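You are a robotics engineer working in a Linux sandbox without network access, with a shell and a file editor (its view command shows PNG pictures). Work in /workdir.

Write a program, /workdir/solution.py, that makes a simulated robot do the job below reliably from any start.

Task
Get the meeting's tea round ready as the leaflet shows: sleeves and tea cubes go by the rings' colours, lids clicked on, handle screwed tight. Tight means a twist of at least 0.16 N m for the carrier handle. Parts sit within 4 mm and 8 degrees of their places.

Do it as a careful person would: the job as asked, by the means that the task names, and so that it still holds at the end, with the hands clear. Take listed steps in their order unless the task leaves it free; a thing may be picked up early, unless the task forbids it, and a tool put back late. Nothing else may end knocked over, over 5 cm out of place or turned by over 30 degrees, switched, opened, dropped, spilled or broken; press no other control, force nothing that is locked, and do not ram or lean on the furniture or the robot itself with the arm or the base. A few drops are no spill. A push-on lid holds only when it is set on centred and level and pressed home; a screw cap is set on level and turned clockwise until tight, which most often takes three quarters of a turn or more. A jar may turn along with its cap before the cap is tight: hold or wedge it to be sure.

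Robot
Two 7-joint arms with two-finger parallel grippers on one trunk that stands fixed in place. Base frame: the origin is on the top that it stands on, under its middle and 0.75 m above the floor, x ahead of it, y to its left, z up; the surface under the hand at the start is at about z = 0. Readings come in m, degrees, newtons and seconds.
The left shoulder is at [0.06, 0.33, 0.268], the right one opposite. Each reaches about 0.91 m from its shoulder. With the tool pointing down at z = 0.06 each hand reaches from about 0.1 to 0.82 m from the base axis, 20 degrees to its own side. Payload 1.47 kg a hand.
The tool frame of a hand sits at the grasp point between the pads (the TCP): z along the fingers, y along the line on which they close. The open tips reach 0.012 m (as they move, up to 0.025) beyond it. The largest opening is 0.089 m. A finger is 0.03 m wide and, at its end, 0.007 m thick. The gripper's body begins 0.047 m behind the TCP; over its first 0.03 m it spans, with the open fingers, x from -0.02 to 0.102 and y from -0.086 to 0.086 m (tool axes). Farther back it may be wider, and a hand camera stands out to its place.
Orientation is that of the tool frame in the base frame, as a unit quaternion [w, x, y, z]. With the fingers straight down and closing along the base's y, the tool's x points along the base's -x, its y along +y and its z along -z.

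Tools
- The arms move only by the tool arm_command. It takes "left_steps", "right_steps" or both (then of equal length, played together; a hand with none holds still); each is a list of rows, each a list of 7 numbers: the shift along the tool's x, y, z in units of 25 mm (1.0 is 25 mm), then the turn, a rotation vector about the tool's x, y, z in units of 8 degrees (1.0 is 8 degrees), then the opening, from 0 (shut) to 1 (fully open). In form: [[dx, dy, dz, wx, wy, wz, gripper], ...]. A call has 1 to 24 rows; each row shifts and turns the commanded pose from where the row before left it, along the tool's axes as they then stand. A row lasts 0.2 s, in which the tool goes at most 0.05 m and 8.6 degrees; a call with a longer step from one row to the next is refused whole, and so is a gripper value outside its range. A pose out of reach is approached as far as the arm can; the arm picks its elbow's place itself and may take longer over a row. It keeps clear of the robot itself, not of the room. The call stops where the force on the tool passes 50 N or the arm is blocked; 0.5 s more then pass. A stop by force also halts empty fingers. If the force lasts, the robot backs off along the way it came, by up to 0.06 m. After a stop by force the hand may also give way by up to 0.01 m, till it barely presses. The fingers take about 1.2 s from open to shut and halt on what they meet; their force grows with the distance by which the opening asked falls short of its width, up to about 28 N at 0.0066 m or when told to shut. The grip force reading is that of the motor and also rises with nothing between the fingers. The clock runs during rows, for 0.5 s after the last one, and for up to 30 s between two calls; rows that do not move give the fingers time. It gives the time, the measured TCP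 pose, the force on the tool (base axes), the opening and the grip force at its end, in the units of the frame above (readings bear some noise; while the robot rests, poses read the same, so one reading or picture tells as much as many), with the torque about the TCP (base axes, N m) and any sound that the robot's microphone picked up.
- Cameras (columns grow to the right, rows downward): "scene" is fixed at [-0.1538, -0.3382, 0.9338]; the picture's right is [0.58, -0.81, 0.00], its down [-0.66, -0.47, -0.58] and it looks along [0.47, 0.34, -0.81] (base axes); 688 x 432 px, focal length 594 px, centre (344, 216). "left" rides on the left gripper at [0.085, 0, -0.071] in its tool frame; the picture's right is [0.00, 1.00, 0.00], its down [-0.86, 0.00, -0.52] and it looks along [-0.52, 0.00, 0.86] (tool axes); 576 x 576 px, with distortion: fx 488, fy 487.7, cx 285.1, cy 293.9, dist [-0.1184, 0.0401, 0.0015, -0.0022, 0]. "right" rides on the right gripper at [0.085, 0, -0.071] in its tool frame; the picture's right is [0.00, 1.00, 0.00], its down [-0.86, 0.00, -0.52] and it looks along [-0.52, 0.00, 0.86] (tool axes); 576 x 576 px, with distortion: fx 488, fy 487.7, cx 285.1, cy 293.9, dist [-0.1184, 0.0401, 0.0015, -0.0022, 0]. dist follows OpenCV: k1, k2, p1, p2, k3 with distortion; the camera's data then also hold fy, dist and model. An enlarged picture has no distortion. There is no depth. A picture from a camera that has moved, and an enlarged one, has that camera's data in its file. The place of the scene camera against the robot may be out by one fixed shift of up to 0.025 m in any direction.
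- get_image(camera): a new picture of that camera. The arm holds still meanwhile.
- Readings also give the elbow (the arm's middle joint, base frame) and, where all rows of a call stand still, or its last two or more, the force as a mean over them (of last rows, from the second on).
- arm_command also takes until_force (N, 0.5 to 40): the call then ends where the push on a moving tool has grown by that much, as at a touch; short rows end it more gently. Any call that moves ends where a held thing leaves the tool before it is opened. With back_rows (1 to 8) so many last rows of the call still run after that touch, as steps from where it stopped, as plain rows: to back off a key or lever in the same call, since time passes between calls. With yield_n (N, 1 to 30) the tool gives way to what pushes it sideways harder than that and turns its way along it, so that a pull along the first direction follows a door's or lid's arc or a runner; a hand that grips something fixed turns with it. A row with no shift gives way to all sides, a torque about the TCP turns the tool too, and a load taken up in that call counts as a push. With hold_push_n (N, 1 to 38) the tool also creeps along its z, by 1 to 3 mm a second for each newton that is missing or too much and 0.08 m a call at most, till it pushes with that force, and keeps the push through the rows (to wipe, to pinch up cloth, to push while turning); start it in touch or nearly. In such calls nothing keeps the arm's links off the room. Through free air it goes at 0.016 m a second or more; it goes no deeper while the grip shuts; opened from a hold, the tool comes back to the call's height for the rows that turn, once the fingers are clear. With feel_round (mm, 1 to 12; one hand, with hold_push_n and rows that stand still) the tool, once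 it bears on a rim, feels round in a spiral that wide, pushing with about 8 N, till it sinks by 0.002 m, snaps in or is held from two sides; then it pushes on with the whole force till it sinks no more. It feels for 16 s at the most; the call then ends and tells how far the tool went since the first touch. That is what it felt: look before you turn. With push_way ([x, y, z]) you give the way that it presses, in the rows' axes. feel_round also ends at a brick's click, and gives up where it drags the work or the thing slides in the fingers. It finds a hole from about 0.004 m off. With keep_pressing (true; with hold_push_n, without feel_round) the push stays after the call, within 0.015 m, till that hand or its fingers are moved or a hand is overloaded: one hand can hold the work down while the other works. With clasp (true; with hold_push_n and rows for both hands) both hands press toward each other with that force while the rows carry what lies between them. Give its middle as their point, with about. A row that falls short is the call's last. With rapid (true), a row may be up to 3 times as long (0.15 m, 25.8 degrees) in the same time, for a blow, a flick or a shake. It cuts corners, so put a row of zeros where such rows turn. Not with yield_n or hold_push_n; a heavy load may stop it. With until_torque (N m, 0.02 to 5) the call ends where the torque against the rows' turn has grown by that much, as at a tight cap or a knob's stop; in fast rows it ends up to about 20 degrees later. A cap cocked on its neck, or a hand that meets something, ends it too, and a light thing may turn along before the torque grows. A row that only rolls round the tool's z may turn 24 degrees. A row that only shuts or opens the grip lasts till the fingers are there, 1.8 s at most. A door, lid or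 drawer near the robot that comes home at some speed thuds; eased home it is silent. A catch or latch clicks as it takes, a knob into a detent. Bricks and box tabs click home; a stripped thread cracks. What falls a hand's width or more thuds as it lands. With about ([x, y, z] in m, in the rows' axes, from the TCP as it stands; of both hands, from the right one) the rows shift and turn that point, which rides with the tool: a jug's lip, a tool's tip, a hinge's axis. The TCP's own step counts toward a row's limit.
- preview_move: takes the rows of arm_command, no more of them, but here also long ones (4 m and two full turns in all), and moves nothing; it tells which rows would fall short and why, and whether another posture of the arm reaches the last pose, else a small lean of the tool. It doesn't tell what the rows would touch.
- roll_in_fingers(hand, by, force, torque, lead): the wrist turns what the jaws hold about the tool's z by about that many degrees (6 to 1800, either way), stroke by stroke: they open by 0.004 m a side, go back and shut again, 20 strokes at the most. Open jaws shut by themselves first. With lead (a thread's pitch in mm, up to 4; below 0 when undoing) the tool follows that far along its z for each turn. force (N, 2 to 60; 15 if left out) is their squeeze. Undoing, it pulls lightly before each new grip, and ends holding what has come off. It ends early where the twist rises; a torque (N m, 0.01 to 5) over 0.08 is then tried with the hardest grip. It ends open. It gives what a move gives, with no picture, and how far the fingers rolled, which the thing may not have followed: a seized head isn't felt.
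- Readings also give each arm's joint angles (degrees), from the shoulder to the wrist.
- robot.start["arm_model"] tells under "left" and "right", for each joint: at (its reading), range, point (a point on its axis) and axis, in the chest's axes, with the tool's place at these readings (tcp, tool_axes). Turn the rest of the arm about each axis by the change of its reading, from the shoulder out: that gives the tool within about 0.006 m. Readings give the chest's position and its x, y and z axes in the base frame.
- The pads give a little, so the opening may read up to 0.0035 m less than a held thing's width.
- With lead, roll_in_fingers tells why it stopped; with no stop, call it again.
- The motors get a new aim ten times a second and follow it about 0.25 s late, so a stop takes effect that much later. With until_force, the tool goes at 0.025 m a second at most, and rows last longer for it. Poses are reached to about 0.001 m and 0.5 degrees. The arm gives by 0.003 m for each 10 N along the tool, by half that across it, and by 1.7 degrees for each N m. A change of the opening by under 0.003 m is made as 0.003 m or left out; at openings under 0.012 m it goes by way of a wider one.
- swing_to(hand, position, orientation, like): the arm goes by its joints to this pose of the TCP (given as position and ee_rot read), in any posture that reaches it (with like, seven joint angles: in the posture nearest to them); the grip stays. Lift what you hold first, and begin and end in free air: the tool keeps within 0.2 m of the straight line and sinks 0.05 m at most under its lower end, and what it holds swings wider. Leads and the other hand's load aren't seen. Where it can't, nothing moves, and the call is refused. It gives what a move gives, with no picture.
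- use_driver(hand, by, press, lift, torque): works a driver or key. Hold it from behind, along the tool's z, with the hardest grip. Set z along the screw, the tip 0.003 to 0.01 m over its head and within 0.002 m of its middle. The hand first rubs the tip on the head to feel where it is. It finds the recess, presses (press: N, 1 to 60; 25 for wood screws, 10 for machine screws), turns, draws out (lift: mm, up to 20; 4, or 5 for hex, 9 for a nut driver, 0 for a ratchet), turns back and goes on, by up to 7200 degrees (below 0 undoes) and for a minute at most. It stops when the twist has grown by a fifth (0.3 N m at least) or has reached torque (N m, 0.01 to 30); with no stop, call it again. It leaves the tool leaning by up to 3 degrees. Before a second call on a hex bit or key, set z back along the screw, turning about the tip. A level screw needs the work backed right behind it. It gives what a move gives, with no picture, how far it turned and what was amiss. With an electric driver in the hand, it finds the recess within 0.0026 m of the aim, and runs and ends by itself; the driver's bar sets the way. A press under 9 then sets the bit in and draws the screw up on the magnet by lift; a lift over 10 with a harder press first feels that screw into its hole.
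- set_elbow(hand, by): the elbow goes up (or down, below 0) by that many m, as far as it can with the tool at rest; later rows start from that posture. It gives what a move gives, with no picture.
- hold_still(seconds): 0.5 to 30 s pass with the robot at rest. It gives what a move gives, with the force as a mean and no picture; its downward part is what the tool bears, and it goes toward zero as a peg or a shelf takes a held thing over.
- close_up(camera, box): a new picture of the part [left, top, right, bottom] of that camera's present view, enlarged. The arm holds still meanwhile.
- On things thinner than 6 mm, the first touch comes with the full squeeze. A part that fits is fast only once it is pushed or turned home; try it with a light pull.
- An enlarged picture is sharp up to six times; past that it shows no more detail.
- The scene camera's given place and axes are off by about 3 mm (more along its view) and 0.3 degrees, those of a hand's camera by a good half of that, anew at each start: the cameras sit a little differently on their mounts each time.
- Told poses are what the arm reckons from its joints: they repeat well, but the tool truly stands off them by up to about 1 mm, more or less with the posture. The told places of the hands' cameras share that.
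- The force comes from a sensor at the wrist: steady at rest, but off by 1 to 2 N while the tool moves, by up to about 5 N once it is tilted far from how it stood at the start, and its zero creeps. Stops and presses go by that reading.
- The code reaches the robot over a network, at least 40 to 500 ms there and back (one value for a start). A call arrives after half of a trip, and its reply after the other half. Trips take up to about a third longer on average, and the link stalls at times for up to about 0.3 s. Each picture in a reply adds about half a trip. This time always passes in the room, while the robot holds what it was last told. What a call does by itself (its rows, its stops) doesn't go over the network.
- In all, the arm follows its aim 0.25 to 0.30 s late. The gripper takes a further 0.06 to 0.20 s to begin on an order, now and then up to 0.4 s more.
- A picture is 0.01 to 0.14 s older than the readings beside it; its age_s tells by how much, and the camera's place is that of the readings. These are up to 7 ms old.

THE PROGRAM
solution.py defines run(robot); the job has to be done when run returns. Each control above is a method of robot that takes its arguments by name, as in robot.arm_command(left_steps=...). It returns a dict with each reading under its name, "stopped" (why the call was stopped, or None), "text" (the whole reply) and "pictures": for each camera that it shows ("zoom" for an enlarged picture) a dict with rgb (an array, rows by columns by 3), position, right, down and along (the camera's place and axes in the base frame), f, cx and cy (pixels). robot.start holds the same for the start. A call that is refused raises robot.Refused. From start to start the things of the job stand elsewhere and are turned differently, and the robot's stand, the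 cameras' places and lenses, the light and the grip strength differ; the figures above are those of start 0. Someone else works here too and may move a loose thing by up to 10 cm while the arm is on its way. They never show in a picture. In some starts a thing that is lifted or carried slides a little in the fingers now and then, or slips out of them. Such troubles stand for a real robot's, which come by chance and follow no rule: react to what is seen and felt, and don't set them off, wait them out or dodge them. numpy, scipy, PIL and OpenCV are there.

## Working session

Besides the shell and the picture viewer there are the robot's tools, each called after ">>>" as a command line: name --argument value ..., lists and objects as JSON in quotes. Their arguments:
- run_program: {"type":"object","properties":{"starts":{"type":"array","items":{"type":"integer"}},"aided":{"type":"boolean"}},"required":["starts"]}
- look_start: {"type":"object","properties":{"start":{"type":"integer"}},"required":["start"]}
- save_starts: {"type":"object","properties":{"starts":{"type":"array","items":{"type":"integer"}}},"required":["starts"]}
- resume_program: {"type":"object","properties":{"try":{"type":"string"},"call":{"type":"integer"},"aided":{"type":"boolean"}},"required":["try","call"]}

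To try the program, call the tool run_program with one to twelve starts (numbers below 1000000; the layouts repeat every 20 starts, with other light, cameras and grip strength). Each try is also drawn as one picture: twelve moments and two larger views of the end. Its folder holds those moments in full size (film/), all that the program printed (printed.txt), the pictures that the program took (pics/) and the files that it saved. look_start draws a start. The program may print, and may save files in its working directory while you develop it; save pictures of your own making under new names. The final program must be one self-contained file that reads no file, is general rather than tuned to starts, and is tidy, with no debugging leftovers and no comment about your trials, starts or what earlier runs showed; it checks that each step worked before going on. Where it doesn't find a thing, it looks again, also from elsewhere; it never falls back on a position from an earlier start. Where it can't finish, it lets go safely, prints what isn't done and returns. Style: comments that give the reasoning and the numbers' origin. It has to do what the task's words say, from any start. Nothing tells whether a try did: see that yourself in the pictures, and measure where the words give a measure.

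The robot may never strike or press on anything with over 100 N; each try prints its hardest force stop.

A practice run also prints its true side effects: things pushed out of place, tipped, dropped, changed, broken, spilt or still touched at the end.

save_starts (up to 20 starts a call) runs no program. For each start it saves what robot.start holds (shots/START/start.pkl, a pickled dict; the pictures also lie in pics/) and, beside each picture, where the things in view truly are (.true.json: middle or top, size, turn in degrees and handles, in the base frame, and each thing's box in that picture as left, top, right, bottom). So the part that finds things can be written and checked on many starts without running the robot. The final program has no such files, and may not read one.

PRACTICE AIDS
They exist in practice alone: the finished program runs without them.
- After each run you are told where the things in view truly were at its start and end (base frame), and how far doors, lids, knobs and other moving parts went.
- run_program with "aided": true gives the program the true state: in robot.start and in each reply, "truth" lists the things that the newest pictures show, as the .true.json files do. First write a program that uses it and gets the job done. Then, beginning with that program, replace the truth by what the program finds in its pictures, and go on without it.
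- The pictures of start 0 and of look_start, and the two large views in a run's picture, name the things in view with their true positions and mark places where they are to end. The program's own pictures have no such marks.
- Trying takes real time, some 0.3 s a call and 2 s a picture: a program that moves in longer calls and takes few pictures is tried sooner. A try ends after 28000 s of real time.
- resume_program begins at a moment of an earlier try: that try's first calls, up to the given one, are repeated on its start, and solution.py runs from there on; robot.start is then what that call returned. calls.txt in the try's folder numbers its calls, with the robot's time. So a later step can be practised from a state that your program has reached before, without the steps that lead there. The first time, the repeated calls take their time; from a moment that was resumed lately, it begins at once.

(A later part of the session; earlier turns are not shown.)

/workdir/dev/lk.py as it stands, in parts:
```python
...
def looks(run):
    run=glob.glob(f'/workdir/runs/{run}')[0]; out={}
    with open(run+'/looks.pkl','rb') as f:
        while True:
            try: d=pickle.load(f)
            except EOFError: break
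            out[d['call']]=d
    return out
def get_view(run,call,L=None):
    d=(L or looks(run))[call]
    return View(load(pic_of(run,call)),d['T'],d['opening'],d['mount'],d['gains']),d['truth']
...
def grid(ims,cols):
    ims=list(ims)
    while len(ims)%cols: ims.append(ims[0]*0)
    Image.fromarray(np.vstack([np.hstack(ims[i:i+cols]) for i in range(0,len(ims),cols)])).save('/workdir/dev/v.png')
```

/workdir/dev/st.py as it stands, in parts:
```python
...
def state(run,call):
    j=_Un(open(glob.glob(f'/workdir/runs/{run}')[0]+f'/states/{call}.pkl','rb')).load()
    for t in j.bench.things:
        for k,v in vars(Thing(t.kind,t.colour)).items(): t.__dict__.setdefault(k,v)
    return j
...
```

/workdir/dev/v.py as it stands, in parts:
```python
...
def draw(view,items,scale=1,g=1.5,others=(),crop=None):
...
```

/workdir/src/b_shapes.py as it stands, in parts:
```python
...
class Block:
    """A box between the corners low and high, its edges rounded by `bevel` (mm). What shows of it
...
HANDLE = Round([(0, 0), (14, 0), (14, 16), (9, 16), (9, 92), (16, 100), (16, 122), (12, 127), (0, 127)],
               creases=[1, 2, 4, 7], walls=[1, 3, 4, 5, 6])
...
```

```bash
cd /workdir && cat src/h_job.py
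```

```text
# -------------------------------------------------------------------------------------- the job

# In the leaflet's order, in mm: how high each kind's origin ends over the carrier's face, how far
# it sinks to get there from where it is clear of what takes it, and from how near it counts as
# having gone in. A centred lid stops 1 mm short of home, one that is off by 2 mm bears on the rim
# 3 mm higher. The handle slips 12 mm over the stud before its thread starts.
SEATS = {"sleeve": (-6, 6, 3), "cup": (-22, 44, 5), "cube": (-5, 55, 0), "lid": (33.5, 4.5, 2.2),
         "card": (0, 12, 3), "handle": (0, 16.5, 8)}
RIM = CARRIER_TOP + 38 * MM     # of a cup in its well
# The most that the fingers may be pitched against a thing's axis when it is put into its place.
STEEPEST = {"sleeve": 30, "cup": 30, "cube": 30, "lid": 0, "card": 0, "handle": 0}
TRIES = 6       # at each thing; a search of the whole table counts for half of them
SNUG = 0.07     # N m: more than the free thread takes, and too little to turn the carrier
TIGHT = 0.24    # N m: half as much again as asked for, as the wrist's sensor is off by up to 0.04


def turns_alike(kind):
    """The turns about its own axis that leave a thing as the leaflet shows it."""
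    return {"cube": (0, 90, 180, 270), "card": (0, 180), "lid": (0,)}.get(kind, range(0, 360, 15))


def place_of(kind, well=None):
    """A thing's pose in the carrier's frame. The lids' sip marks point to the card's side."""
    spot = CARRIER.SLOT * (1, 1, 0) if kind == "card" else np.zeros(3) if well is None else well
    return pose(spot + SEATS[kind][0] * MM * Z, turn(Z, 180 * (kind == "lid")))


class Job:
    def __init__(self, robot):
        self.robot, self.bench = robot, Bench(robot)
        self.rings = None       # the well of each colour
        self.plan = None        # by which the thing in hand was taken

    def run(self):
        self.rings = self.rings or dict(zip(self.bench.survey(), CARRIER.WELLS))
        for kind in SEATS:
            self.step([thing for thing in self.bench.things if thing.kind == kind])

    def step(self, things):
        """Put all these things into their places, those by the hand that is at work first."""
        bench = self.bench
        while True:
            left = [t for t in things if t.place is None and t.failures < TRIES]
            if not left:
                break
            thing = min(left, key=lambda t: (t.failures, t.lost or min(
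                (length(t.middle - hand.base) for hand in bench.working), default=0)))
            # A thing whose place isn't known might be run into, so it is sought at once.
            for other in bench.things:
                if other.lost and (other is thing or not other.missed):
                    other.missed = not bench.find(other)
            if thing.lost:
                thing.failures += TRIES / 2
            elif not self.attempt(thing, self.place_for(thing, things)):
                thing.failures += 1
        for thing in things:
            if thing.place is None:
                raise Unfinished(f"the {thing.name} {'was not found' if thing.lost else 'would not go into its place'}")

    def attempt(self, thing, place):
        """One try at putting the thing into its place, which ends with the hand empty."""
        try:
            try:
                return self.bring(thing, place)
            except (Blocked, self.robot.Refused):
                self.put_back()
        except Slipped:
            thing.T, thing.lost, self.bench.held = pose(self.plan.hand.T[:3, 3] * (1, 1, 0)), True, None
        return False

    def put_back(self):
        """Set what is held down where it was taken from, or, if the way there is barred, where it is."""
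        for hand in self.bench.hands:
            hand.rest_a_moment()
        thing, plan = self.bench.held, self.plan
        if thing is not None:
            with contextlib.suppress(Blocked):
                self.bench.travel(plan.hand, shifted(thing.tries[-1], 15 * MM * Z), plan.load(thing))
            thing.T = plan.hand.T @ inverse(plan.hold)
            plan.hand.feel(shifted(plan.hand.T, -lowest(thing.shape, thing.T) * Z), 2.5)
            thing.T = plan.hand.T @ inverse(plan.hold)
            self.let_go(plan.hand, plan.opening)

    def place_for(self, thing, alike):
        """Sleeves and cubes go by their colour; a cup or a lid takes the nearest free well."""
        if thing.kind in ("card", "handle"):
            return place_of(thing.kind)
        wells = [well for colour, well in self.rings.items() if thing.colour in (colour, None)
                 and not any(t.place is not None and length((t.place[:3, 3] - well)[:2]) < 0.01 for t in alike)]
        return place_of(thing.kind, min(wells, key=lambda well: length(apply(self.bench.carrier, well) - thing.middle)))

    def bring(self, thing, place):
        """One try at putting the thing into its place; whether it is seen to sit there."""
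        bench = self.bench
        receivers = [t for t in bench.things if t.place is not None and length((t.place - place)[:2, 3]) < 0.01]

        def plan():
            # A cube is let go with its middle 7 mm under the rim.
            raised = shifted(bench.carrier @ place, 36 * MM * Z * (thing.kind == "cube"))
            goals = [raised @ pose(R=turn(Z, a)) for a in turns_alike(thing.kind)]
            # What can't go straight to its place is first stood up on the mat, and what lies too
            # hemmed in for that is first laid down in the open.
            return (choose(bench, thing, goals, STEEPEST[thing.kind], receivers)
                    or choose(bench, thing, self.free_spots(thing, 0), 60)
                    or tilt(thing.T) > 45 and choose(bench, thing, self.free_spots(thing, tilt(thing.T)), 105) or None)

        for _ in range(3):
            chosen = self.take(thing, plan)
            if chosen is None:
                return False
            if length(apply(inverse(bench.carrier), chosen.goal[:3, 3])[:2]) < 0.11:
                return self.put(thing, chosen, place, receivers)
            if not self.set_down(thing, chosen):
                return False
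        return False

    def free_spots(self, thing, lean):
        """Poses on the mat with room all round, in which the thing leans by so much. One that lies
        has its top toward the robot, from where a hand is best placed to stand it up."""
        cloud = self.bench.cloud(thing)[:, :2]
        spots = sorted(apply(self.bench.home, MAT_SPOTS), key=lambda p: length(p - thing.middle))
        spots = [p for p in spots if np.linalg.norm(cloud - p[:2], axis=1).min() > 0.03 + thing.shape.size / 2][:6]
        if lean == 0:
            turns = [turn(Z, a) for a in range(0, 360, 20)]
        else:
            turns = [turn(Z, a - heading(thing.T[:3, 2])) @ thing.T[:3, :3] for a in range(120, 241, 20)]
        poses = [pose(p - R @ thing.shape.middle, R) for p in spots for R in turns]
        return [shifted(T, (MAT_TOP - lowest(thing.shape, T)) * Z) for T in poses]

    # Taking

    def hover(self, thing, plan):
        """Plan, and bring the open hand over the thing."""
        chosen = plan()
        if chosen is not None:
            chosen.hand.asked = chosen.opening
            self.bench.travel(chosen.hand, thing.T @ chosen.hold @ pose(-HOVER * Z))
        return chosen

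    def take(self, thing, plan):
        """Look at the thing from close by, go down round it, look again and grip. Gives the plan
        that was followed, or None with the hand empty and clear."""
        bench = self.bench
        chosen = self.hover(thing, plan)
        if chosen is None:
            return None
        view, planned = chosen.hand.look(), thing.T
        bench.review(view, thing)
        if not bench.inspect(view, thing, nearby(thing)):
            return None
        if thing.kind == "lid":
            self.find_mark(chosen.hand, thing, view)
        change = inverse(planned) @ thing.T
        if length(change[:3, 3]) > 3 * MM or np.degrees(length(rotvec(change[:3, :3]))) > 3:
            chosen = self.hover(thing, plan)
            if chosen is None:
                return None

        hand, grasp, planned = chosen.hand, thing.T @ chosen.hold, thing.middle
        thing.tries.append(grasp)
        hand.feel(grasp, 3, pace=0.04)
        there = length((hand.T - grasp)[:3, 3]) < 4 * MM and bench.inspect(hand.look(), thing, [thing.T], 3 * MM)
        if there and length(thing.middle - planned) < 4 * MM:
            hand.set_opening(chosen.grip.squeeze, gripping=True)
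            # The opening may read 3.5 mm under a held thing's width, and a wall's bend adds to it.
            if max(chosen.grip.width - 5 * MM, hand.asked + 1.5 * MM) < hand.opening < chosen.grip.width + 5 * MM:
                chosen.hold = centred(thing, inverse(hand.T) @ thing.T, chosen)
                bench.held, self.plan = thing, chosen
                return chosen
        self.let_go(hand, chosen.opening)
        return None

    def find_mark(self, hand, lid, view):
        """Turn the lid's pose to its sip mark. A look from a little aside moves the highlights."""
        over = hand.T
        for aside in (35 * Y, -35 * Y, -35 * X, None):
            marked = turned_to_mark(view, lid.T)
            if marked is not None or aside is None:
                lid.T = lid.T if marked is None else marked
                break
            self.bench.travel(hand, over @ pose(aside * MM))
            view = hand.look()
            lid.T = best_pose([view], lid, [lid.T], self.bench.occluders(lid))[1]
        if length(hand.T[:3, 3] - over[:3, 3]) > 5 * MM:
            self.bench.travel(hand, over)

    def let_go(self, hand, opening, back=HOVER):
        hand.set_opening(opening)
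        self.bench.held = None
        hand.move(hand.T @ pose(-back * Z))

    # Carrying

    def carry(self, thing, plan, goal):
        """Carry the thing to the pose `goal` and look at how it sits in the fingers now. Gives that picture."""
        hand = plan.hand
        self.bench.travel(hand, goal @ plan.hold, plan.load(thing))
        return self.look_at_load(thing, plan)

    def look_at_load(self, thing, plan):
        hand = plan.hand
        view = hand.look()
        expected = hand.T @ inverse(plan.hold)
        # Between flat pads a thing can slide, and swing about the closing line; a round one can
        # also rock a little.
        rock = 0.2 if thing.kind in ("cube", "card") else 3
        give = (5, 1.5 if plan.grip.wall else 0.5, 5, rock, 12, 3 if plan.grip.wall else 0.2)
        pivot = apply(hand.T, (tip_reach(hand.opening) - 5 * MM) * Z)
        fits = []
        for swing, slide in itertools.product((0, -12, 12), (0, 3, 6, 10)):
            start = shifted(turned(expected, turn(hand.T[:3, 1], swing), pivot), -slide * MM * Z)
            T = fit([view], thing.shape, start, give, 4 * MM, colour=thing.tint, axes=hand.T[:3, :3])
            fits.append((support([view], thing.shape, T, colour=thing.tint)[0] - 0.04 * (len(fits) > 0), T))
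            if fits[-1][0] > 0.93:
                break
        score, thing.T = max(fits, key=lambda f: f[0])
        if score < GONE:
            thing.T = expected
        marked = turned_to_mark(view, thing.T) if thing.kind == "lid" else None
        if marked is not None and angle_between(marked[:3, 0], thing.T[:3, 0]) < 40:
            thing.T = marked
        plan.hold = inverse(thing.T) @ hand.T
        return view

    def set_down(self, thing, plan):
        """Set the thing down on the mat, to be taken anew; whether it stays as it was left."""
        hand = plan.hand
        self.carry(thing, plan, shifted(plan.goal, 15 * MM * Z))
        T = turned(thing.T, turn_onto(thing.T[:3, 2], plan.goal[:3, 2]), thing.middle)
        T = shifted(T, (MAT_TOP - lowest(thing.shape, T)) * Z)
        hand.settle(shifted(T, 10 * MM * Z) @ plan.hold)
        hand.feel(shifted(T, -3 * MM * Z) @ plan.hold, 2.5)
        thing.T = hand.T @ inverse(plan.hold)
        self.let_go(hand, plan.opening)
        return self.bench.inspect(hand.look(), thing, nearby(thing)) and abs(tilt(thing.T) - tilt(T)) < 15

    # Putting

    def aim(self, thing, plan, place, view, receivers):
        """Where the thing is to end, from a picture that shows both it and the carrier."""
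        bench = self.bench
        bench.follow_carrier(view, thing)
        goal = bench.carrier @ place
        for cup in receivers:
            if cup.kind == "cup":
                others = bench.occluders(cup) + [(thing.shape, thing.T)]
                cup.T = fit([view], CUP, cup.T, (0.7, 0.7, 0.3, 0.3, 0.3, 1), 2 * MM, others)
                goal[:2, 3] = apply(cup.T, CUP.height * Z)[:2]
        # Of the turns that count as the same, the one nearest to how the thing is held.
        now = heading(levelled(thing.T, thing.middle)[:3, 0]) - heading(goal[:3, 0])
        exact = {"cube": 90, "card": 180, "lid": 360}.get(thing.kind)
        return goal @ pose(R=turn(Z, now - wrap(now, exact) if exact else now))

    def put(self, thing, plan, place, receivers):
        bench, hand = self.bench, plan.hand
        clear = (SEATS[thing.kind][1] + 10) * MM * Z
        view = self.carry(thing, plan, shifted(pose((bench.carrier @ place)[:3, 3], plan.goal[:3, :3]), clear))
        for tries_left in (2, 1, 0):
            goal = self.aim(thing, plan, place, view, receivers)
            hand.settle(shifted(goal, clear) @ plan.hold)
            entered = self.enter(thing, plan, goal, feel=not tries_left)
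            if entered or not tries_left:
                break
            hand.move(shifted(goal, clear) @ plan.hold)
            view = self.look_at_load(thing, plan)
        fast = {"lid": self.click_on, "handle": self.screw_on}.get(thing.kind, lambda hand: True)
        fitted = entered and fast(hand)
        left_at, thing.T = hand.T @ inverse(plan.hold), goal
        self.let_go(hand, plan.grip.width + (3 if thing.kind == "cube" else 12) * MM, 80 * MM)
        if thing.kind == "cube":
            seen = self.square_up(hand, thing, bench.carrier @ place)
        else:
            view = hand.look()
            bench.follow_carrier(view, thing)
            seen = bench.inspect(view, thing, [goal, left_at], 3 * MM, [lowest(thing.shape, goal)])
        # What has clicked or been screwed tight is held in its place, and is not taken off again.
        if fitted and (thing.kind in ("lid", "handle") or seen and misplaced(thing, bench.carrier @ place) < 0.8):
            thing.lost = False
            thing.place = place
        return thing.place is not None

    def enter(self, thing, plan, goal, feel):
        """Lower the thing into its place; whether it went in. Feeling round for the way in comes
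        last, as it may drag a cup or the carrier along."""
        hand = plan.hand
        if thing.kind == "cube":
            return self.lower_cube(plan, goal)
        if thing.kind == "cup":
            hand.feel(shifted(goal, 12 * MM * Z) @ plan.hold, 2, pace=0.04)
        # Soft things are hardly pushed past their goal.
        hand.feel(shifted(goal, (-1 if plan.grip.wall else -2) * MM * Z) @ plan.hold, 2.5)

        def went_in():
            return (hand.T @ inverse(plan.hold) - goal)[2, 3] < SEATS[thing.kind][2] * MM

        if not went_in() and not plan.grip.wall:
            hand.press(5)
            # The slot leaves the card only 0.4 mm a side.
            if not went_in() and (feel or thing.kind == "card"):
                hand.press(8, feel_round=3)
        if thing.kind == "lid" and went_in() and not feel:
            # Once it is clicked on, a lid that has slid round in the fingers can't be set right.
            self.look_at_load(thing, plan)
            return angle_between(thing.T[:3, 0], goal[:3, 0]) < 5
        return went_in()

    def lower_cube(self, plan, goal):
        """The fingers' backing strips don't fit into a cup, so the tips go in by 5 mm only."""
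        T = goal @ plan.hold
        dip = 5 * MM if angle_between(T[:3, 2], -Z) < 6 else 2 * MM
        tips = apply(T, corners(gripper_boxes(plan.grip.width)[:2]))[:, 2].min()
        plan.hand.feel(shifted(T, (RIM - dip - tips) * Z), 2, pace=0.003)
        return True

    def square_up(self, hand, cube, goal):
        """A cube hops by a few millimetres as it lands. Shut fingers do fit into the cup: pressed
        on the cube's top they drag it to its goal. Gives whether the cube is in the cup."""
        hand.asked = 0
        for tries_left in (3, 2, 1, 0):
            R = pointing(heading(hand.T[:3, 0]))
            # The camera looks nearly straight into the cup from here.
            hand.move(pose(goal[:3, 3] + 0.11 * Z - 0.045 * R[:, 0], R))
            starts = [turned(cube.T, turn(Z, a), cube.middle) for a in (0, -22, 22, 45)]
            if not self.bench.inspect(hand.look(), cube, starts, floors=[lowest(CUBE, goal)]):
                return False
            if misplaced(cube, goal) < 0.45 or not tries_left:
                return True
            offset = (goal[:3, 3] - cube.middle) * (1, 1, 0)
            twist = turn(Z, wrap(heading(goal[:3, 0]) - heading(cube.T[:3, 0]), 90))
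            touch = pose(goal[:3, 3] - 0.7 * offset + (CUBE.high[2] + tip_reach(0)) * Z, R)
            hand.settle(shifted(touch, 45 * MM * Z))
            hand.feel(shifted(touch, 5 * MM * Z), 2, pace=0.04)
            hand.feel(shifted(touch, -2 * MM * Z), 1.5)
            dragged = shifted(turned(hand.T, twist, cube.middle), offset)
            hand.command(3 * [hand.T] + hand.way(hand.T, dragged, 0.001)[:18] + 2 * [dragged], hold_push_n=3)
            hand.move(shifted(hand.T, 50 * MM * Z))
            cube.T = goal

    def click_on(self, hand):
        """Lids click at 10 to 26 N."""
        hand.heard = ""
        for force in (12, 18, 25, 32, 38):
            if "snap" not in hand.heard:
                hand.press(force)
        return "snap" in hand.heard

    def screw_on(self, hand):
        """Run the handle down till it bears, which takes three turns, then tighten it. One that
        binds within two turns is cocked, and is undone again."""
        rolled = 0
        for _ in range(6):
            rolled += hand.screw(360, SNUG)
            if hand.stop:
                break
        if not hand.stop or rolled < 720:
            hand.screw(-rolled - 180)
            return False
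        helper, = set(self.bench.hands) - {hand}
        self.hold_carrier(helper)
        for _ in range(4):
            hand.screw(120, TIGHT)
            if "torque" in hand.stop:
                break
        helper.move(helper.T @ pose(-0.12 * Z))
        self.bench.use(hand)
        return "torque" in hand.stop

    def hold_carrier(self, hand):
        """The loose carrier would turn along with the handle, so shut fingers bear on its face
        between two cups. They lean well out, clear of the camera that swings round the handle."""
        self.bench.working.add(hand)
        tips = pose((0, hand.sign * 0.08, 0), turn(X, -hand.sign * 35) @ pointing(0))
        touch = self.bench.carrier @ tips @ pose(-tip_reach(0) * Z)
        hand.asked = 0
        if hand.move(touch @ pose(-0.12 * Z)) and hand.move(touch @ pose(-15 * MM * Z)):
            hand.feel(touch, 2.5)
            hand.press(10, keep_pressing=True, push_way=(-hand.T[2, :3]).tolist())


def centred(thing, in_tool, plan):
    """The tool's pose in the thing's frame once the pads have closed on it and centred it."""
    met = apply(in_tool, plan.grip.height * Z)
    if thing.kind in ("cube", "card"):
        face = max((side * axis for axis in in_tool[:3, :3].T for side in (-1, 1)), key=lambda axis: axis[1])
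        in_tool = turned(in_tool, turn_onto(face, Y), met)
    return inverse(shifted(in_tool, (apply(inverse(plan.hold), plan.grip.height * Z) - met) * Y))


def misplaced(thing, goal):
    """How far the thing is from its goal, as a share of the 4 mm and 8 degrees allowed."""
    off = inverse(goal) @ thing.T
    twist = wrap(heading(off[:3, 0]), 90) if thing.kind in ("cube", "card") else 0
    return max(length(apply(off, thing.shape.middle) - thing.shape.middle) / (4 * MM), np.hypot(tilt(off), twist) / 8)


def run(robot):
    job = Job(robot)
    try:
        job.run()
    except (Unfinished, robot.Refused) as reason:
        print(f"Stopped: {reason}.")
        with contextlib.suppress(Slipped, robot.Refused):
            job.put_back()
    with contextlib.suppress(robot.Refused):
        job.bench.use(None)
    left = [thing.name for thing in job.bench.things if thing.place is None]
    print(f"Not in place: {', '.join(left)}." if left else "The tea round is ready.")
```

```bash
cd /workdir && cat dev/trace.py dev/build.sh dev/st.py dev/lk.py dev/v.py dev/ed.py dev/sum.py; ls dev runs
```

```text
# ---- dev tracing (not part of the solution)
import time as _time, pickle as _pickle, functools as _ft, os as _os, json as _json
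_S={'truth':None,'clock':0,'t0':_time.time(),'pic':0,'call':0,'prev':0}
def mm(v): return np.round(np.asarray(v)*1000,1).tolist()
def P(*a):
    with open('trace.txt','a') as f: print(f"{_S['clock']:4.0f}",*a,file=f)
_NAME={'sleeve':'sleeve','cup':'small tea cup','cube':'cube','lid':'lid','card':'card','handle':'handle'}
def _tr(thing,T=None):
    T=thing.T if T is None else T
    if T is None: return ''
    m=apply(T,thing.shape.middle); s=f"@{np.round(m*1000).astype(int).tolist()} t{tilt(T):.0f}"
    c=[(length(np.array(u['centre'])-m),u) for u in _S['truth'] or [] if _NAME[thing.kind] in u['name'] and (thing.colour not in RING_COLOURS or thing.colour in u['name'])]
    if c:
        d,u=min(c,key=lambda a:a[0])
        if d<.04 or thing.kind not in('lid',):
            s+=f" err{mm(m-np.array(u['centre']))} tt{u['tilt']}"
            if thing.kind in('cube','card','lid'): s+=f" yaw{wrap(heading(T[:3,0])-u['yaw']+90,{'cube':90,'card':180,'lid':360}[thing.kind]):.0f}"
    return s.replace(', ',',')
class _Robot:
    def __init__(s,r,n=0): s._r=r; s.start=r.start; s.Refused=r.Refused; s.n=n
    def __getattr__(s,name):
        f=getattr(s._r,name)
        def g(**k):
            s.n+=1
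            try: r=f(**k)
            except s._r.Refused as e: P('REFUSED',name,str(e)[:150]); raise
            _S['clock']=r.get('clock',_S['clock']); _S['call']=s.n
            if name=='get_image': _S['truth']=r.get('truth'); _S['pic']=s.n
            if name=='preview_move' and 'every row' not in r['text']: _S['prev']+=1; _S['why']=r['text'].split(': ')[-1][:40]
            h=k.get('hand') or ('left' if 'left_steps' in k else 'right')
            st=(r.get('stopped') or '').split(';')[0].split('): ')[-1]
            if name=='roll_in_fingers' or r.get('heard') or 'feel_round' in k or 'hold_push_n' in k or (st and 'as was asked' not in st):
                P(f"   #{s.n} {name.replace('arm_command','')}",*[f'{a}={b}' for a,b in k.items() if 'steps' not in a and a not in('hand','push_way')],'|',st[:70],*[f'{a}={b}' for a,b in r.items() if a in('heard','fingers rolled','strokes') or 'went since' in a],mm(r[h+'_position']),'w',mm(r[h+'_width']),'F',r[h+'_force'],'M',r[h+'_moment'][2])
            return r
        return g
def _wrap(owner,name,after,before=None):
    f=getattr(owner,name) if owner else globals()[name]
    @_ft.wraps(f)
    def g(*a,**k):
        if before: before(*a,**k)
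        t=_time.process_time(); r=f(*a,**k); _S['cpu']=_time.process_time()-t; after(r,*a,**k); return r
    setattr(owner,name,g) if owner else globals().__setitem__(name,g)
def _bp(r,views,thing,*a,**k):
    if _S.pop('insp',None): P(f"  inspect#{_S['pic']}",thing.name,f"{r[0]:.2f}",_tr(thing,r[1]),'' if r[0]>=SEEN else 'LOST')
def _sup(r,*a,**k): _S['sups']=(_S.get('sups',[])+[round(float(r[0]),2)])[-12:]
_wrap(None,'best_pose',_bp); _wrap(None,'support',_sup)
_wrap(Bench,'inspect',lambda *a,**k:None,lambda *a,**k:_S.__setitem__('insp',1))
def _search(r,b,views,*a,**k):
    new=[t for t in _S['lost'] if not t.lost]
    P(f"search#{_S['pic']} cpu{_S['cpu']:.0f} found",[t.name+_tr(t) for t in new] if len(new)<6 else len(new),'missing',[t.name for t in b.things if t.lost])
_wrap(Bench,'search',_search,lambda b,*a,**k:_S.__setitem__('lost',[x for x in b.things if x.lost]))
def _rev(r,b,*a):
    for t in b.things:
        if t.lost and t not in _S['was']: P(f"  review#{_S['pic']} LOST",t.name,_tr(t))
_wrap(Bench,'review',_rev,lambda b,*a:_S.__setitem__('was',[x for x in b.things if x.lost]))
def _ch(r,b,t,goals,*a,**k):
    x=f"refused{_S['prev']} ({_S['why']})" if _S['prev'] else ''; _S['prev']=0
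    if r is None: P('plan',t.name,'NONE',f"cpu{_S['cpu']:.1f}",x); return
    G=t.T@r.hold; Rr=r.goal@r.hold
    P('plan',t.name,r.hand.side,f"lean{angle_between(G[:3,2],-Z):.0f}/{angle_between(Rr[:3,2],-Z):.0f} roll{r.hand.roll(G):.0f}/{r.hand.roll(Rr):.0f} open{r.opening*1000:.0f} goal{np.round(r.goal[:2,3]*1000).astype(int).tolist()} cpu{_S['cpu']:.1f}",x)
_wrap(None,'choose',_ch)
_wrap(Job,'look_at_load',lambda r,j,t,p:P(f"  load#{_S['pic']}",t.name,_S['sups'][0],max(_S['sups']),_tr(t),'w',mm(p.hand.opening),'moved',mm(inverse(p.hold)[:3,3]-_S['h0'])),lambda j,t,p:(_S.__setitem__('h0',inverse(p.hold)[:3,3]),_S.__setitem__('sups',[])))
_wrap(Job,'aim',lambda r,j,t,*a:P('  aim',mm(r[:2,3]),'carrier',mm(j.bench.carrier[:2,3]),f"{heading(j.bench.carrier[:3,0]):.1f}",_S['sups'][-1]))
_wrap(Job,'enter',lambda r,j,t,p,goal,**k:t.kind=='cube' or P('  enter',r,mm((p.hand.T@inverse(p.hold)-goal)[2,3]),'at',mm((p.hand.T@inverse(p.hold))[:2,3]),'F',p.hand.force.tolist(),'stop' if p.hand.stop else ''))
_wrap(Job,'put',lambda r,j,t,p,place,*a:P('  =>',t.name,'OK' if r else 'FAILED',f"{misplaced(t,j.bench.carrier@place):.2f}"))
_wrap(Job,'take',lambda r,j,t,*a:None if r else P('  take FAILED',t.name))
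_wrap(Bench,'calibrate',lambda r,b,h:P('calib',h.side,r is not None,_S['sups'][-4:],mm(h.mount[:3,3]),mm(b.carrier[:3,3])))
def _look(v,h,*a,**k):
    with open('looks.pkl','ab') as f: _pickle.dump(dict(call=_S['pic'],side=h.side,T=h.T,opening=h.opening,mount=h.mount,gains=h.gains,truth=_S['truth']),f)
_wrap(Hand,'look',_look)
_G=globals()
class _Pk(_pickle.Pickler):
    def persistent_id(s,o):
        if isinstance(o,_Robot): return 'robot'
        if isinstance(o,type) and _G.get(o.__name__) is o: return o.__name__
        if isinstance(o,(Round,Block,Carrier)):
            for k,v in _G.items():
                if v is o: return k
class _Un(_pickle.Unpickler):
    def persistent_load(s,k): return _S['robot'] if k=='robot' else _G[k]
def _save(j,t,*a):
    _os.makedirs('states',exist_ok=True)
    with open(f"states/{_S['call']}.pkl",'wb') as f: _Pk(f).dump(j)
    P('take',t.name,'call',_S['call'],f"real{_time.time()-_S['t0']:.0f}")
_wrap(Job,'take',lambda *a:None,_save)
_run=run
def run(robot):
    try:
        if 'arm_model' in robot.start and robot.start.get('clock',0)<1: _run(_Robot(robot))
        else:
            path=open('/workdir/dev/resume.txt').read().strip(); n=int(_os.path.basename(path)[:-4])
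            _S['robot']=_Robot(robot,n); _S['call']=n
            job=_Un(open(path,'rb')).load(); Job.__init__=lambda s,r:s.__dict__.update(job.__dict__)
            job.robot=_S['robot']; job.__dict__.setdefault('plan',None); job.bench.fixtures=TRUNK+[f for f in job.bench.fixtures if f[0] is HOLDER or f[0].size>.4]
            for k,v in getattr(Bench,'_new',{}).items(): job.bench.__dict__.setdefault(k,v)
            for t in job.bench.things:
                for k,v in vars(Thing(t.kind,t.colour)).items(): t.__dict__.setdefault(k,v)
                t.failures=0
            _run(_S['robot'])
    except Exception:
        import traceback; P(traceback.format_exc()); raise
    finally:
        import resource
        P(f"END real{_time.time()-_S['t0']:.0f} cpu{_time.process_time():.0f} mem{resource.getrusage(resource.RUSAGE_SELF).ru_maxrss//1024}")
#!/bin/bash
# dev/build.sh [extra files...]  -> solution.py
cd /workdir; cat src/[a-z]_*.py "$@" > solution.py; python3 -c "import ast;ast.parse(open('/workdir/solution.py').read())"; wc -l solution.py
exec(open('/workdir/dev/lk.py').read())
class _Un(pickle.Unpickler):
    def persistent_load(s,k): return None if k=='robot' else globals()[k]
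def state(run,call):
    j=_Un(open(glob.glob(f'/workdir/runs/{run}')[0]+f'/states/{call}.pkl','rb')).load()
    for t in j.bench.things:
        for k,v in vars(Thing(t.kind,t.colour)).items(): t.__dict__.setdefault(k,v)
    return j
Hand.can_follow=lambda s,g:True
Bench.use=lambda s,h:None
def top(bench,extra=(),centre=(.3,.05),half=.2,px=800):
    im=np.full((px,px,3),255,np.uint8)
    def put(P,c):
        for p in P: cv2.circle(im,(int(px/2-(p[1]-centre[1])/half*px/2),int(px/2-(p[0]-centre[0])/half*px/2)),1,c,-1)
    put(bench.cloud(),(90,90,90))
    for P,c in extra: put(P,c)
    return im
# helpers to load the looks of a traced run
exec(open('/workdir/dev/v.py').read())
from pics import pic_of
import re,os
def looks(run):
    run=glob.glob(f'/workdir/runs/{run}')[0]; out={}
    with open(run+'/looks.pkl','rb') as f:
        while True:
            try: d=pickle.load(f)
            except EOFError: break
            out[d['call']]=d
    return out
def get_view(run,call,L=None):
    d=(L or looks(run))[call]
    return View(load(pic_of(run,call)),d['T'],d['opening'],d['mount'],d['gains']),d['truth']
def lines(run,pat):
    return [l for l in open(glob.glob(f'/workdir/runs/{run}')[0]+'/trace.txt') if re.search(pat,l)]
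def at(l): return np.array(json.loads(re.search(r'@(\[.*?\])',l).group(1)))/1000
def call_of(l): return int(re.search(r'#(\d+)',l).group(1))
def draw_match(v,shape,T,others=(),colour=None,scale=2,half=.05,g=1.3):
    im=cv2.resize(gam(v.raw,g),None,fx=scale,fy=scale,interpolation=cv2.INTER_CUBIC)
    slack=max(1.2,.5*MM/v.pixel_size(T[:3,3])); m=match_edges(v,shape,T,2*slack,others,colour)
    ok=m[3]*(np.abs(misses(v,T,m))<slack)
    for u,o,c in zip((v.project(apply(T,m[0]))+.5)*scale-.5,ok,m[3]):
        cv2.circle(im,(int(u[0]*16),int(u[1]*16)),20,(0,255,0) if o>.5 else (255,0,0) if c<.5 else (0,0,255),-1,cv2.LINE_AA,4)
    c=apply(T,shape.middle); r=half/v.pixel_size(c)*scale
    return cv2.resize(cv2.getRectSubPix(im,(int(2*r),int(2*r)),tuple(map(float,v.project(c)*scale))),(600,600),interpolation=cv2.INTER_AREA)
def grid(ims,cols):
    ims=list(ims)
    while len(ims)%cols: ims.append(ims[0]*0)
    Image.fromarray(np.vstack([np.hstack(ims[i:i+cols]) for i in range(0,len(ims),cols)])).save('/workdir/dev/v.png')
import sys,glob,pickle,json,time
import numpy as np,cv2
from PIL import Image
np.set_printoptions(precision=4,suppress=True,linewidth=170)
exec(''.join(open(f).read() for f in sorted(glob.glob('/workdir/src/[a-z]_*.py'))))
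sys.path.insert(0,'/workdir/dev')
from u import load,show,gam
def toolpose(st,h):
    q=st[h+'_ee_rot']; return pose(st[h+'_position'],Rotation.from_quat([*q[1:],q[0]]).as_matrix())
CAMT=pose([0.085,0,-0.071],np.array([[0,1,0],[-0.856,0,-0.517],[-0.517,0,0.856]]).T)
def view_of(path,opening=0.0888,**k):
    p=load(path); T=pose(p['position'],np.array([p['right'],p['down'],p['along']]).T)
    return View(p,T@inverse(CAMT),opening,**k)
def truth(s): return json.load(open(f'/workdir/shots/{s%20}/pics/000_scene.true.json'))['things']
def true_carrier(s):
    c=[t for t in truth(s) if t['name']=='room card'][0]['centre']; return pose([c[0]+.16,c[1]-.05,.036])
SURV=[7,2,3,4,5,9,10,11,14,15,16,17,19]
def survey(s):
    log=pickle.load(open(glob.glob(f'/workdir/runs/00[78]_start{s}/views.pkl')[0],'rb'))
    V=[View(p,toolpose(st,h),st[h+'_width']) for h,p,st in log]
    return {'left':(V[:4],V[4:8]),'right':(V[8:12],V[12:])}
def draw(view,items,scale=1,g=1.5,others=(),crop=None):
    im=cv2.resize(gam(np.clip(view.raw,0,255),g),None,fx=scale,fy=scale,interpolation=cv2.INTER_CUBIC)
    for it in items:
        shape,T=it[:2]
        P=apply(T,shape.edges(apply(inverse(T),view.eye))[0]); P=P[view.sees(P,others)]
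        for u in (view.project(P)+.5)*scale-.5: cv2.circle(im,(int(round(u[0]*16)),int(round(u[1]*16))),14,it[2] if len(it)>2 else (255,0,255),-1,cv2.LINE_AA,4)
    if crop is not None:
        c=view.project(crop[0]); r=crop[1]/view.pixel_size(crop[0])*scale
        im=cv2.getRectSubPix(im,(int(2*r),int(2*r)),tuple(map(float,c*scale)))
    return im
def sub(path, old, new, count=1):
    path='/workdir/'+path
    s=open(path).read()
    assert old in s, (path, old[:80])
    open(path,'w').write(s.replace(old,new,count))
def between(path, a, b, new):
    """replace from the start of a up to (not including) b"""
    path='/workdir/'+path
    s=open(path).read(); i=s.index(a); j=len(s) if b is None else s.index(b,i+1)
    open(path,'w').write(s[:i]+new+s[j:])
# short account of traced runs: only what is out of the ordinary
import sys,glob,re
for run in sorted(sum((glob.glob(f'/workdir/runs/{a}*') for a in sys.argv[1:]),[])):
    print('==',run.split('/')[-1], open(run+'/printed.txt').read().strip()[:200])
    L=open(run+'/trace.txt').read().split('\n'); ok=0; worst=0
    for i,l in enumerate(L):
        m=re.search(r'=> .* OK ([\d.]+)',l)
        if m:
            ok+=1; worst=max(worst,float(m[1]))
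            if float(m[1])>.6: print(l[:150])
            continue
        odd=any(k in l for k in ('FAILED','LOST','thud','left the tool','REFUSED','enter False','Traceback','Error','END','feel_round','crack','blocked','force on')) or ('search#' in l and 'found 18 missing []' not in l) or ('NONE' in l and 'handle' not in l)
        e=re.search(r'err\[(.*?)\] tt(\d+)',l); t=re.search(r' t(\d+) err',l)
        if e and ('inspect' in l or 'load' in l):
            v=[abs(float(x)) for x in e[1].split(',')]
            odd|=max(v[:2])>2.2 or v[2]>3 or (abs(int(t[1])-int(e[2]))>4 and 'cube' not in l)
        s=re.search(r'(inspect|load)#\d+ [a-z ]+ (?:[\d.]+ )?([\d.]+) @',l)
        if s and float(s[2])<.6 and not('load' in l and 'handle' in l): odd=True
        mv=re.search(r'moved \[(.*?)\]',l)
        if mv and max(abs(float(x)) for x in mv[1].split(','))>2: odd=True
        if odd: print(l[:170])
    print('   placed',ok,'worst',worst)
dev:
base.py
build.sh
c1.py
c2.py
c3.py
c4.py
c5.py
c6.py
c7.py
d1.py
e1.py
e2.py
e3.py
e4.py
e5.py
ed.py
f1.py
f2.py
f3.py
f4.py
f5.py
f6.py
f7.py
f8.py
g1.py
g2.py
g3.py
g4.py
g5.py
g6.py
g7.py
g8.py
g9.py
k1.py
lg.py
lids.pkl
lk.py
m0.png
m1.py
m12.png
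m16.png
m2.py
m3.py
m4.png
m8.png
mont.py
mounts.pkl
names.py
pics.py
pr.sh
resume.txt
sheet.py
src_020
st.py
sum.py
t.pkl
t1.py
t2.py
t3.py
t4.py
t5.py
tr.py
trace.py
u.py
v.png
v.py
x0.py
x1.py
x2.py
x3.py
x4.py

runs:
002_start1
003_start9
004_start9
005_start9
006_start9
007_start7
008_start10
008_start11
008_start14
008_start15
008_start16
008_start17
008_start19
008_start2
008_start3
008_start4
008_start5
008_start9
009_start7
010_start0
012_start0
012_start100
012_start20
012_start40
012_start6
012_start80
013_start0
013_start16
013_start6
013_start7
014_start240
014_start260
014_start280
014_start300
014_start320
014_start340
015_start0
015_start1
015_start4
015_start7
016_start0
017_start0
018_start0
019_start0
020_start22
020_start23
020_start26
020_start29
020_start30
020_start35
020_start36
020_start39
021_start36
022_start45
022_start48
022_start51
022_start52
022_start53
022_start54
022_start57
022_start58
```

View /workdir/start0/pics/000_scene.png

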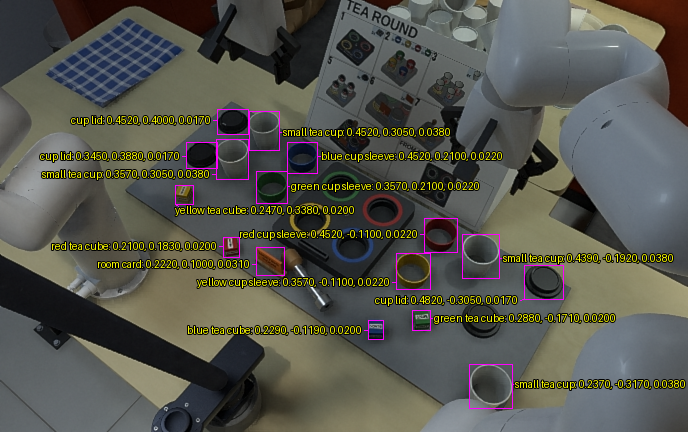

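```bash
cd /workdir && python3 dev/sum.py 022 | cut -c1-190; du -sh runs; df -h /workdir | tail -1
```

```text
== 022_start45 The tea round is ready.
 788    #491  hold_push_n=8 feel_round=3 | it sank and bears again, or is held from two sides the right tool went since the first touch=[-0.0014, -0.0006, -0.0104] [282.1
1022 END real1932 cpu90 mem254
   placed 18 worst 0.44
== 022_start48 The tea round is ready.
 407   inspect#227 cup 0.14 @[484,-220,38] t0 err[88.5,-36.6,-0.0] tt0 LOST
 407 search#227 cpu1 found [] missing ['cup']
 411   take FAILED cup
 419 search#234 cpu0 found ['cup@[395,-180,33] t3 err[0.2,3.2,-4.7] tt0'] missing []
 877   inspect#508 card 1.00 @[222,100,30] t7 err[0.2,0.2,-1.4] tt0 yaw-0 
1140 END real2053 cpu97 mem234
   placed 18 worst 0.37
== 022_start51 Stopped: the handle would not go into its place.
Not in place: handle.
 601   load#436 lid 0.58 0.97 @[335,1,86] t1 w 50.8 moved [1.0, 0.5, 6.3]
 714   take FAILED handle
 732   take FAILED handle
 752   take FAILED handle
 773   take FAILED handle
 794   take FAILED handle
 815   take FAILED handle
 822 END real1246 cpu135 mem230
   placed 17 worst 0.42
== 022_start52 The tea round is ready.
 230   inspect#147 blue sleeve 0.99 @[337,3,44] t0 err[2.6,0.7,-0.1] tt0 
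 280   load#184 cup 0.9 0.9 @[433,100,98] t0 err[2.3,0.9,-0.1] tt1 w 6.5 moved [0.6, -1.4, -0.3]
 375   inspect#250 green cube 1.00 @[270,-240,20] t0 err[2.5,-0.1,-0.0] tt0 yaw0 
 381   inspect#253 green cube 1.00 @[270,-240,20] t0 err[2.9,-0.4,-0.2] tt0 yaw0 
 407   inspect#273 yellow cube 1.00 @[213,266,20] t0 err[2.5,0.6,-0.0] tt0 yaw0 
 413   inspect#276 yellow cube 0.02 @[214,265,20] t0 err[-23.1,-62.6,0.0] tt0 yaw4 LOST
 413 search#276 cpu1 found ['yellow cube@[239,328,20] t0 err[1.8,0.4,-0.1] tt0 yaw1'] missing []
 417   take FAILED yellow cube
 482   inspect#328 yellow cube 0.99 @[239,330,20] t0 err[2.2,2.4,-0.0] tt0 yaw1 
 489   inspect#333 yellow cube 0.96 @[239,330,20] t0 err[2.1,2.4,-0.1] tt0 yaw1 
 495    #336  | the held thing left the tool [310.3, 167.2, 133.5] w 18.5 F [-0.2, 0.3, -0.1] M 0.0
 503 search#341 cpu0 found [] missing ['yellow cube']
 512 search#346 cpu1 found ['yellow cube@[313,212,20] t0 err[0.7,0.4,-0.0] tt0 yaw-1'] missing []
 755   load#522 card 1.0 1.0 @[284,48,79] t3 err[0.2,0.0,-2.0] tt0 yaw0 w 4.0 moved [-2.5, -0.3, 1.4]
 921   => handle OK 0.80
 925 END real1731 cpu86 mem237
   placed 18 worst 0.8
== 022_start53 The tea round is ready.
 546    #393  | the held thing left the tool [483.0, 397.9, 122.0] w 46.1 F [0.6, -0.8, -0.3] M 0.0
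 555 search#398 cpu0 found ['lid@[483,416,16] t0 err[0.2,0.9,-0.5] tt0 yaw-20'] missing []
 578   load#414 lid 0.64 0.97 @[333,51,87] t1 w 51.3 moved [-0.4, -0.5, 5.3]
 619   load#444 lid 0.95 0.95 @[430,51,89] t1 err[0.0,0.1,-0.7] tt0 yaw-1 w 51.3 moved [0.3, 0.1, 2.7]
 708   => card FAILED 0.90
 758   take FAILED handle
 776   take FAILED handle
 796   take FAILED handle
 819   load#577 handle 0.97 0.97 @[342,-230,85] t0 w 17.7 moved [-2.8, -0.1, -1.9]
 994 END real1924 cpu120 mem229
   placed 18 worst 0.33
== 022_start54 Stopped: the carrier's rings were not made out.
Not in place: cup, cup, cup, cup, green sleeve, blue sleeve, red sleeve, yellow sleeve, card, handle, green cube, blue cube, red cube, yellow cube, lid,
  55 END real45 cpu2 mem145
   placed 0 worst 0
== 022_start57 The tea round is ready.
 683   inspect#470 card 0.93 @[171,101,29] t6 err[-0.6,1.0,-2.1] tt0 yaw0 
 692    #477  | the held thing left the tool [171.5, 97.2, 118.8] w 0.0 F [-0.1, 0.1, -0.4] M 0.01
 703 search#483 cpu0 found ['card@[171,97,32] t11 err[1.2,-3.3,1.0] tt6 yaw2'] missing []
 790    #543  | the held thing left the tool [219.8, -210.8, 231.7] w 0.0 F [0.1, -0.4, 0.0] M 0.01
 801 search#549 cpu1 found ['handle@[225,-207,71] t0'] missing []
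 956   => handle OK 0.81
 961 END real1767 cpu82 mem234
   placed 18 worst 0.81
== 022_start58 The tea round is ready.
 760    #505  hold_push_n=8 feel_round=3 | it sank and bears again, or is held from two sides the right tool went since the first touch=[0.0003, 0.0007, -0.0093] [282.5, 
 793   take FAILED handle
 813   take FAILED handle
 832   take FAILED handle
1056 END real1987 cpu125 mem235
   placed 18 worst 0.41
2.1G	runs
/dev/vda        252G  3.6G   78G   5% /
```

```bash
cd /workdir && tail -45 runs/022_start51/trace.txt | cut -c1-200; grep -n "handle" runs/022_start53/trace.txt | cut -c1-200; cat dev/g9.py | head -40
```

```text
 646   load#473 lid 0.97 0.97 @[430,1,78] t0 err[-0.2,-0.1,-0.5] tt0 yaw-1 w 52.0 moved [0.1, 0.1, 0.3]
 646   enter True 0.5 at [429.8, 1.0] F [0.4, 0.1, 1.0] 
 648    #474  hold_push_n=12 |  heard=snap [430.7, 2.0, 98.4] w 52.0 F [-0.9, -1.4, 11.5] M -0.04
 652   inspect#478 lid 0.90 @[431,2,78] t0 err[0.1,-0.2,-0.1] tt0 yaw-1 
 652   => lid OK 0.27
 652 take card call 478 real975
 652 plan card right lean0/0 roll21/30 open18 goal[282, 49] cpu0.0 
 656   inspect#482 card 0.99 @[222,100,31] t0 err[0.2,-0.0,-0.0] tt0 yaw0 
 661   inspect#485 card 0.91 @[222,100,31] t0 err[0.0,0.3,-0.0] tt0 yaw0 
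 667   load#491 card 1.0 1.0 @[282,48,80] t1 err[0.1,-0.6,-1.0] tt0 yaw0 w 4.0 moved [-1.6, -0.2, 1.0]
 667   aim [281.9, 49.4] carrier [381.9, 49.6] 0.1 0.97
 676   enter True -0.5 at [281.5, 49.0] F [0.6, 0.0, 0.1] stop
 680   inspect#501 card 1.00 @[283,50,59] t3 err[-0.2,-0.5,-0.1] tt3 yaw0 
 680   => card OK 0.42
 680 take handle call 501 real1019
 680 plan handle NONE cpu0.0 
 696 plan handle left lean32/52 roll-74/-142 open32 goal[411, -211] cpu11.8 
 706   inspect#509 handle 0.90 @[204,-96,19] t85 
 714   take FAILED handle
 714 take handle call 513 real1067
 714 plan handle NONE cpu0.0 
 714 plan handle left lean33/52 roll-75/-142 open32 goal[411, -211] cpu9.9 
 726   inspect#517 handle 0.91 @[204,-96,19] t84 
 732   take FAILED handle
 732 take handle call 521 real1098
 732 plan handle NONE cpu0.0 
 732 plan handle left lean32/52 roll-75/-142 open32 goal[411, -211] cpu11.5 
 746   inspect#525 handle 0.90 @[204,-96,19] t85 
 752   take FAILED handle
 752 take handle call 529 real1134
 752 plan handle NONE cpu0.0 
 752 plan handle left lean38/52 roll-67/-140 open32 goal[411, -211] cpu11.3 
 766   inspect#533 handle 0.90 @[204,-96,19] t84 
 773   take FAILED handle
 773 take handle call 537 real1170
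 773 plan handle NONE cpu0.0 
 773 plan handle left lean38/52 roll-85/-144 open32 goal[411, -211] cpu11.5 
 788   inspect#541 handle 0.89 @[204,-96,19] t84 
 794   take FAILED handle
 794 take handle call 545 real1205
 794 plan handle NONE cpu0.0 
 794 plan handle left lean32/52 roll-75/-142 open32 goal[411, -211] cpu11.4 
 809   inspect#549 handle 0.90 @[204,-96,19] t85 
 815   take FAILED handle
 822 END real1246 cpu135 mem230
189: 736 take handle call 539 real1194
190: 736 plan handle NONE cpu0.0 
191: 736 plan handle left lean32/52 roll-2/-0 open32 goal[343, -162] cpu10.8 
192: 751   inspect#544 handle 0.93 @[198,10,19] t84 
193: 758   take FAILED handle
194: 758 take handle call 548 real1230
195: 758 plan handle NONE cpu0.0 
196: 758 plan handle left lean32/52 roll-1/0 open32 goal[343, -162] cpu9.3 
197: 769   inspect#552 handle 0.97 @[199,10,19] t84 
198: 776   take FAILED handle
199: 776 take handle call 556 real1260
200: 776 plan handle NONE cpu0.0 
201: 776 plan handle left lean32/52 roll-1/0 open32 goal[343, -162] cpu10.9 
202: 789   inspect#560 handle 0.97 @[199,10,19] t84 
203: 796   take FAILED handle
204: 796 take handle call 564 real1296
205: 796 plan handle NONE cpu0.0 
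206: 796 plan handle left lean32/60 roll7/5 open32 goal[344, -232] cpu8.5 
207: 806   inspect#568 handle 0.95 @[198,10,19] t84 
208: 811   inspect#571 handle 0.96 @[198,10,19] t84 
209: 819   load#577 handle 0.97 0.97 @[342,-230,85] t0 w 17.7 moved [-2.8, -0.1, -1.9]
210: 827   inspect#584 handle 0.93 @[342,-230,70] t0 
211: 827 take handle call 584 real1345
212: 834 plan handle right lean0/0 roll4/5 open46 goal[382, 99] cpu0.1 
213: 838   inspect#590 handle 0.80 @[342,-232,71] t0 
214: 843   inspect#593 handle 0.88 @[342,-232,71] t0 
215: 851   load#599 handle 0.94 0.94 @[381,99,126] t1 w 31.6 moved [-0.3, -0.6, 0.2]
223: 989   inspect#621 handle 0.93 @[383,100,100] t0 
224: 989   => handle OK 0.05
exec(open('/workdir/dev/st.py').read())
ims=[]
for run in ('022_start57','022_start58','022_start53','022_start48','022_start45','022_start51'):
    L=looks(run); l=lines(run,'inspect#.* card')[0]; v,_=get_view(run,call_of(l),L); m=at(l)
    ims.append(cv2.resize(draw(v,[],3,1.3,crop=(m,.045)),(400,400)))
grid(ims,3)
```

```bash
cd /workdir && sed -n 505,516p runs/022_start51/calls.txt | cut -c1-260; ls runs/022_start51 runs/022_start51/film; cat > dev/h1.py <<'E'
exec(open('/workdir/dev/st.py').read())
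ims=[]
for run,c in (('022_start51',509),('022_start53',544)):
    L=looks(run); v,_=get_view(run,c,L)
    j=state(run,{509:501,544:539}[c]); b=j.bench
    M=Block((-190,-400,-36),(120,400,-28))
    h=[t for t in b.things if t.kind=='handle'][0]
    ims.append(cv2.resize(draw(v,[(M,b.home),(HANDLE,h.T,(0,255,0))],1,1.3),(600,600)))
grid(ims,2)
E
python3 dev/h1.py
```

```text
505 702.7 s arm_command
506 704.1 s arm_command
507 704.9 s arm_command
508 705.9 s hold_still
509 706.0 s get_image
510 709.7 s arm_command
511 710.9 s arm_command
512 711.9 s arm_command
513 713.6 s arm_command
514 723.6 s preview_move
515 724.4 s arm_command
516 725.5 s hold_still
runs/022_start51:
calls.txt
film
film.png
looks.pkl
pics
printed.txt
solution.py
states
trace.txt

runs/022_start51/film:
00_0s.png
01_26s.png
02_62s.png
03_116s.png
04_145s.png
05_186s.png
06_264s.png
07_327s.png
08_408s.png
09_507s.png
10_696s.png
11_822s.png
```

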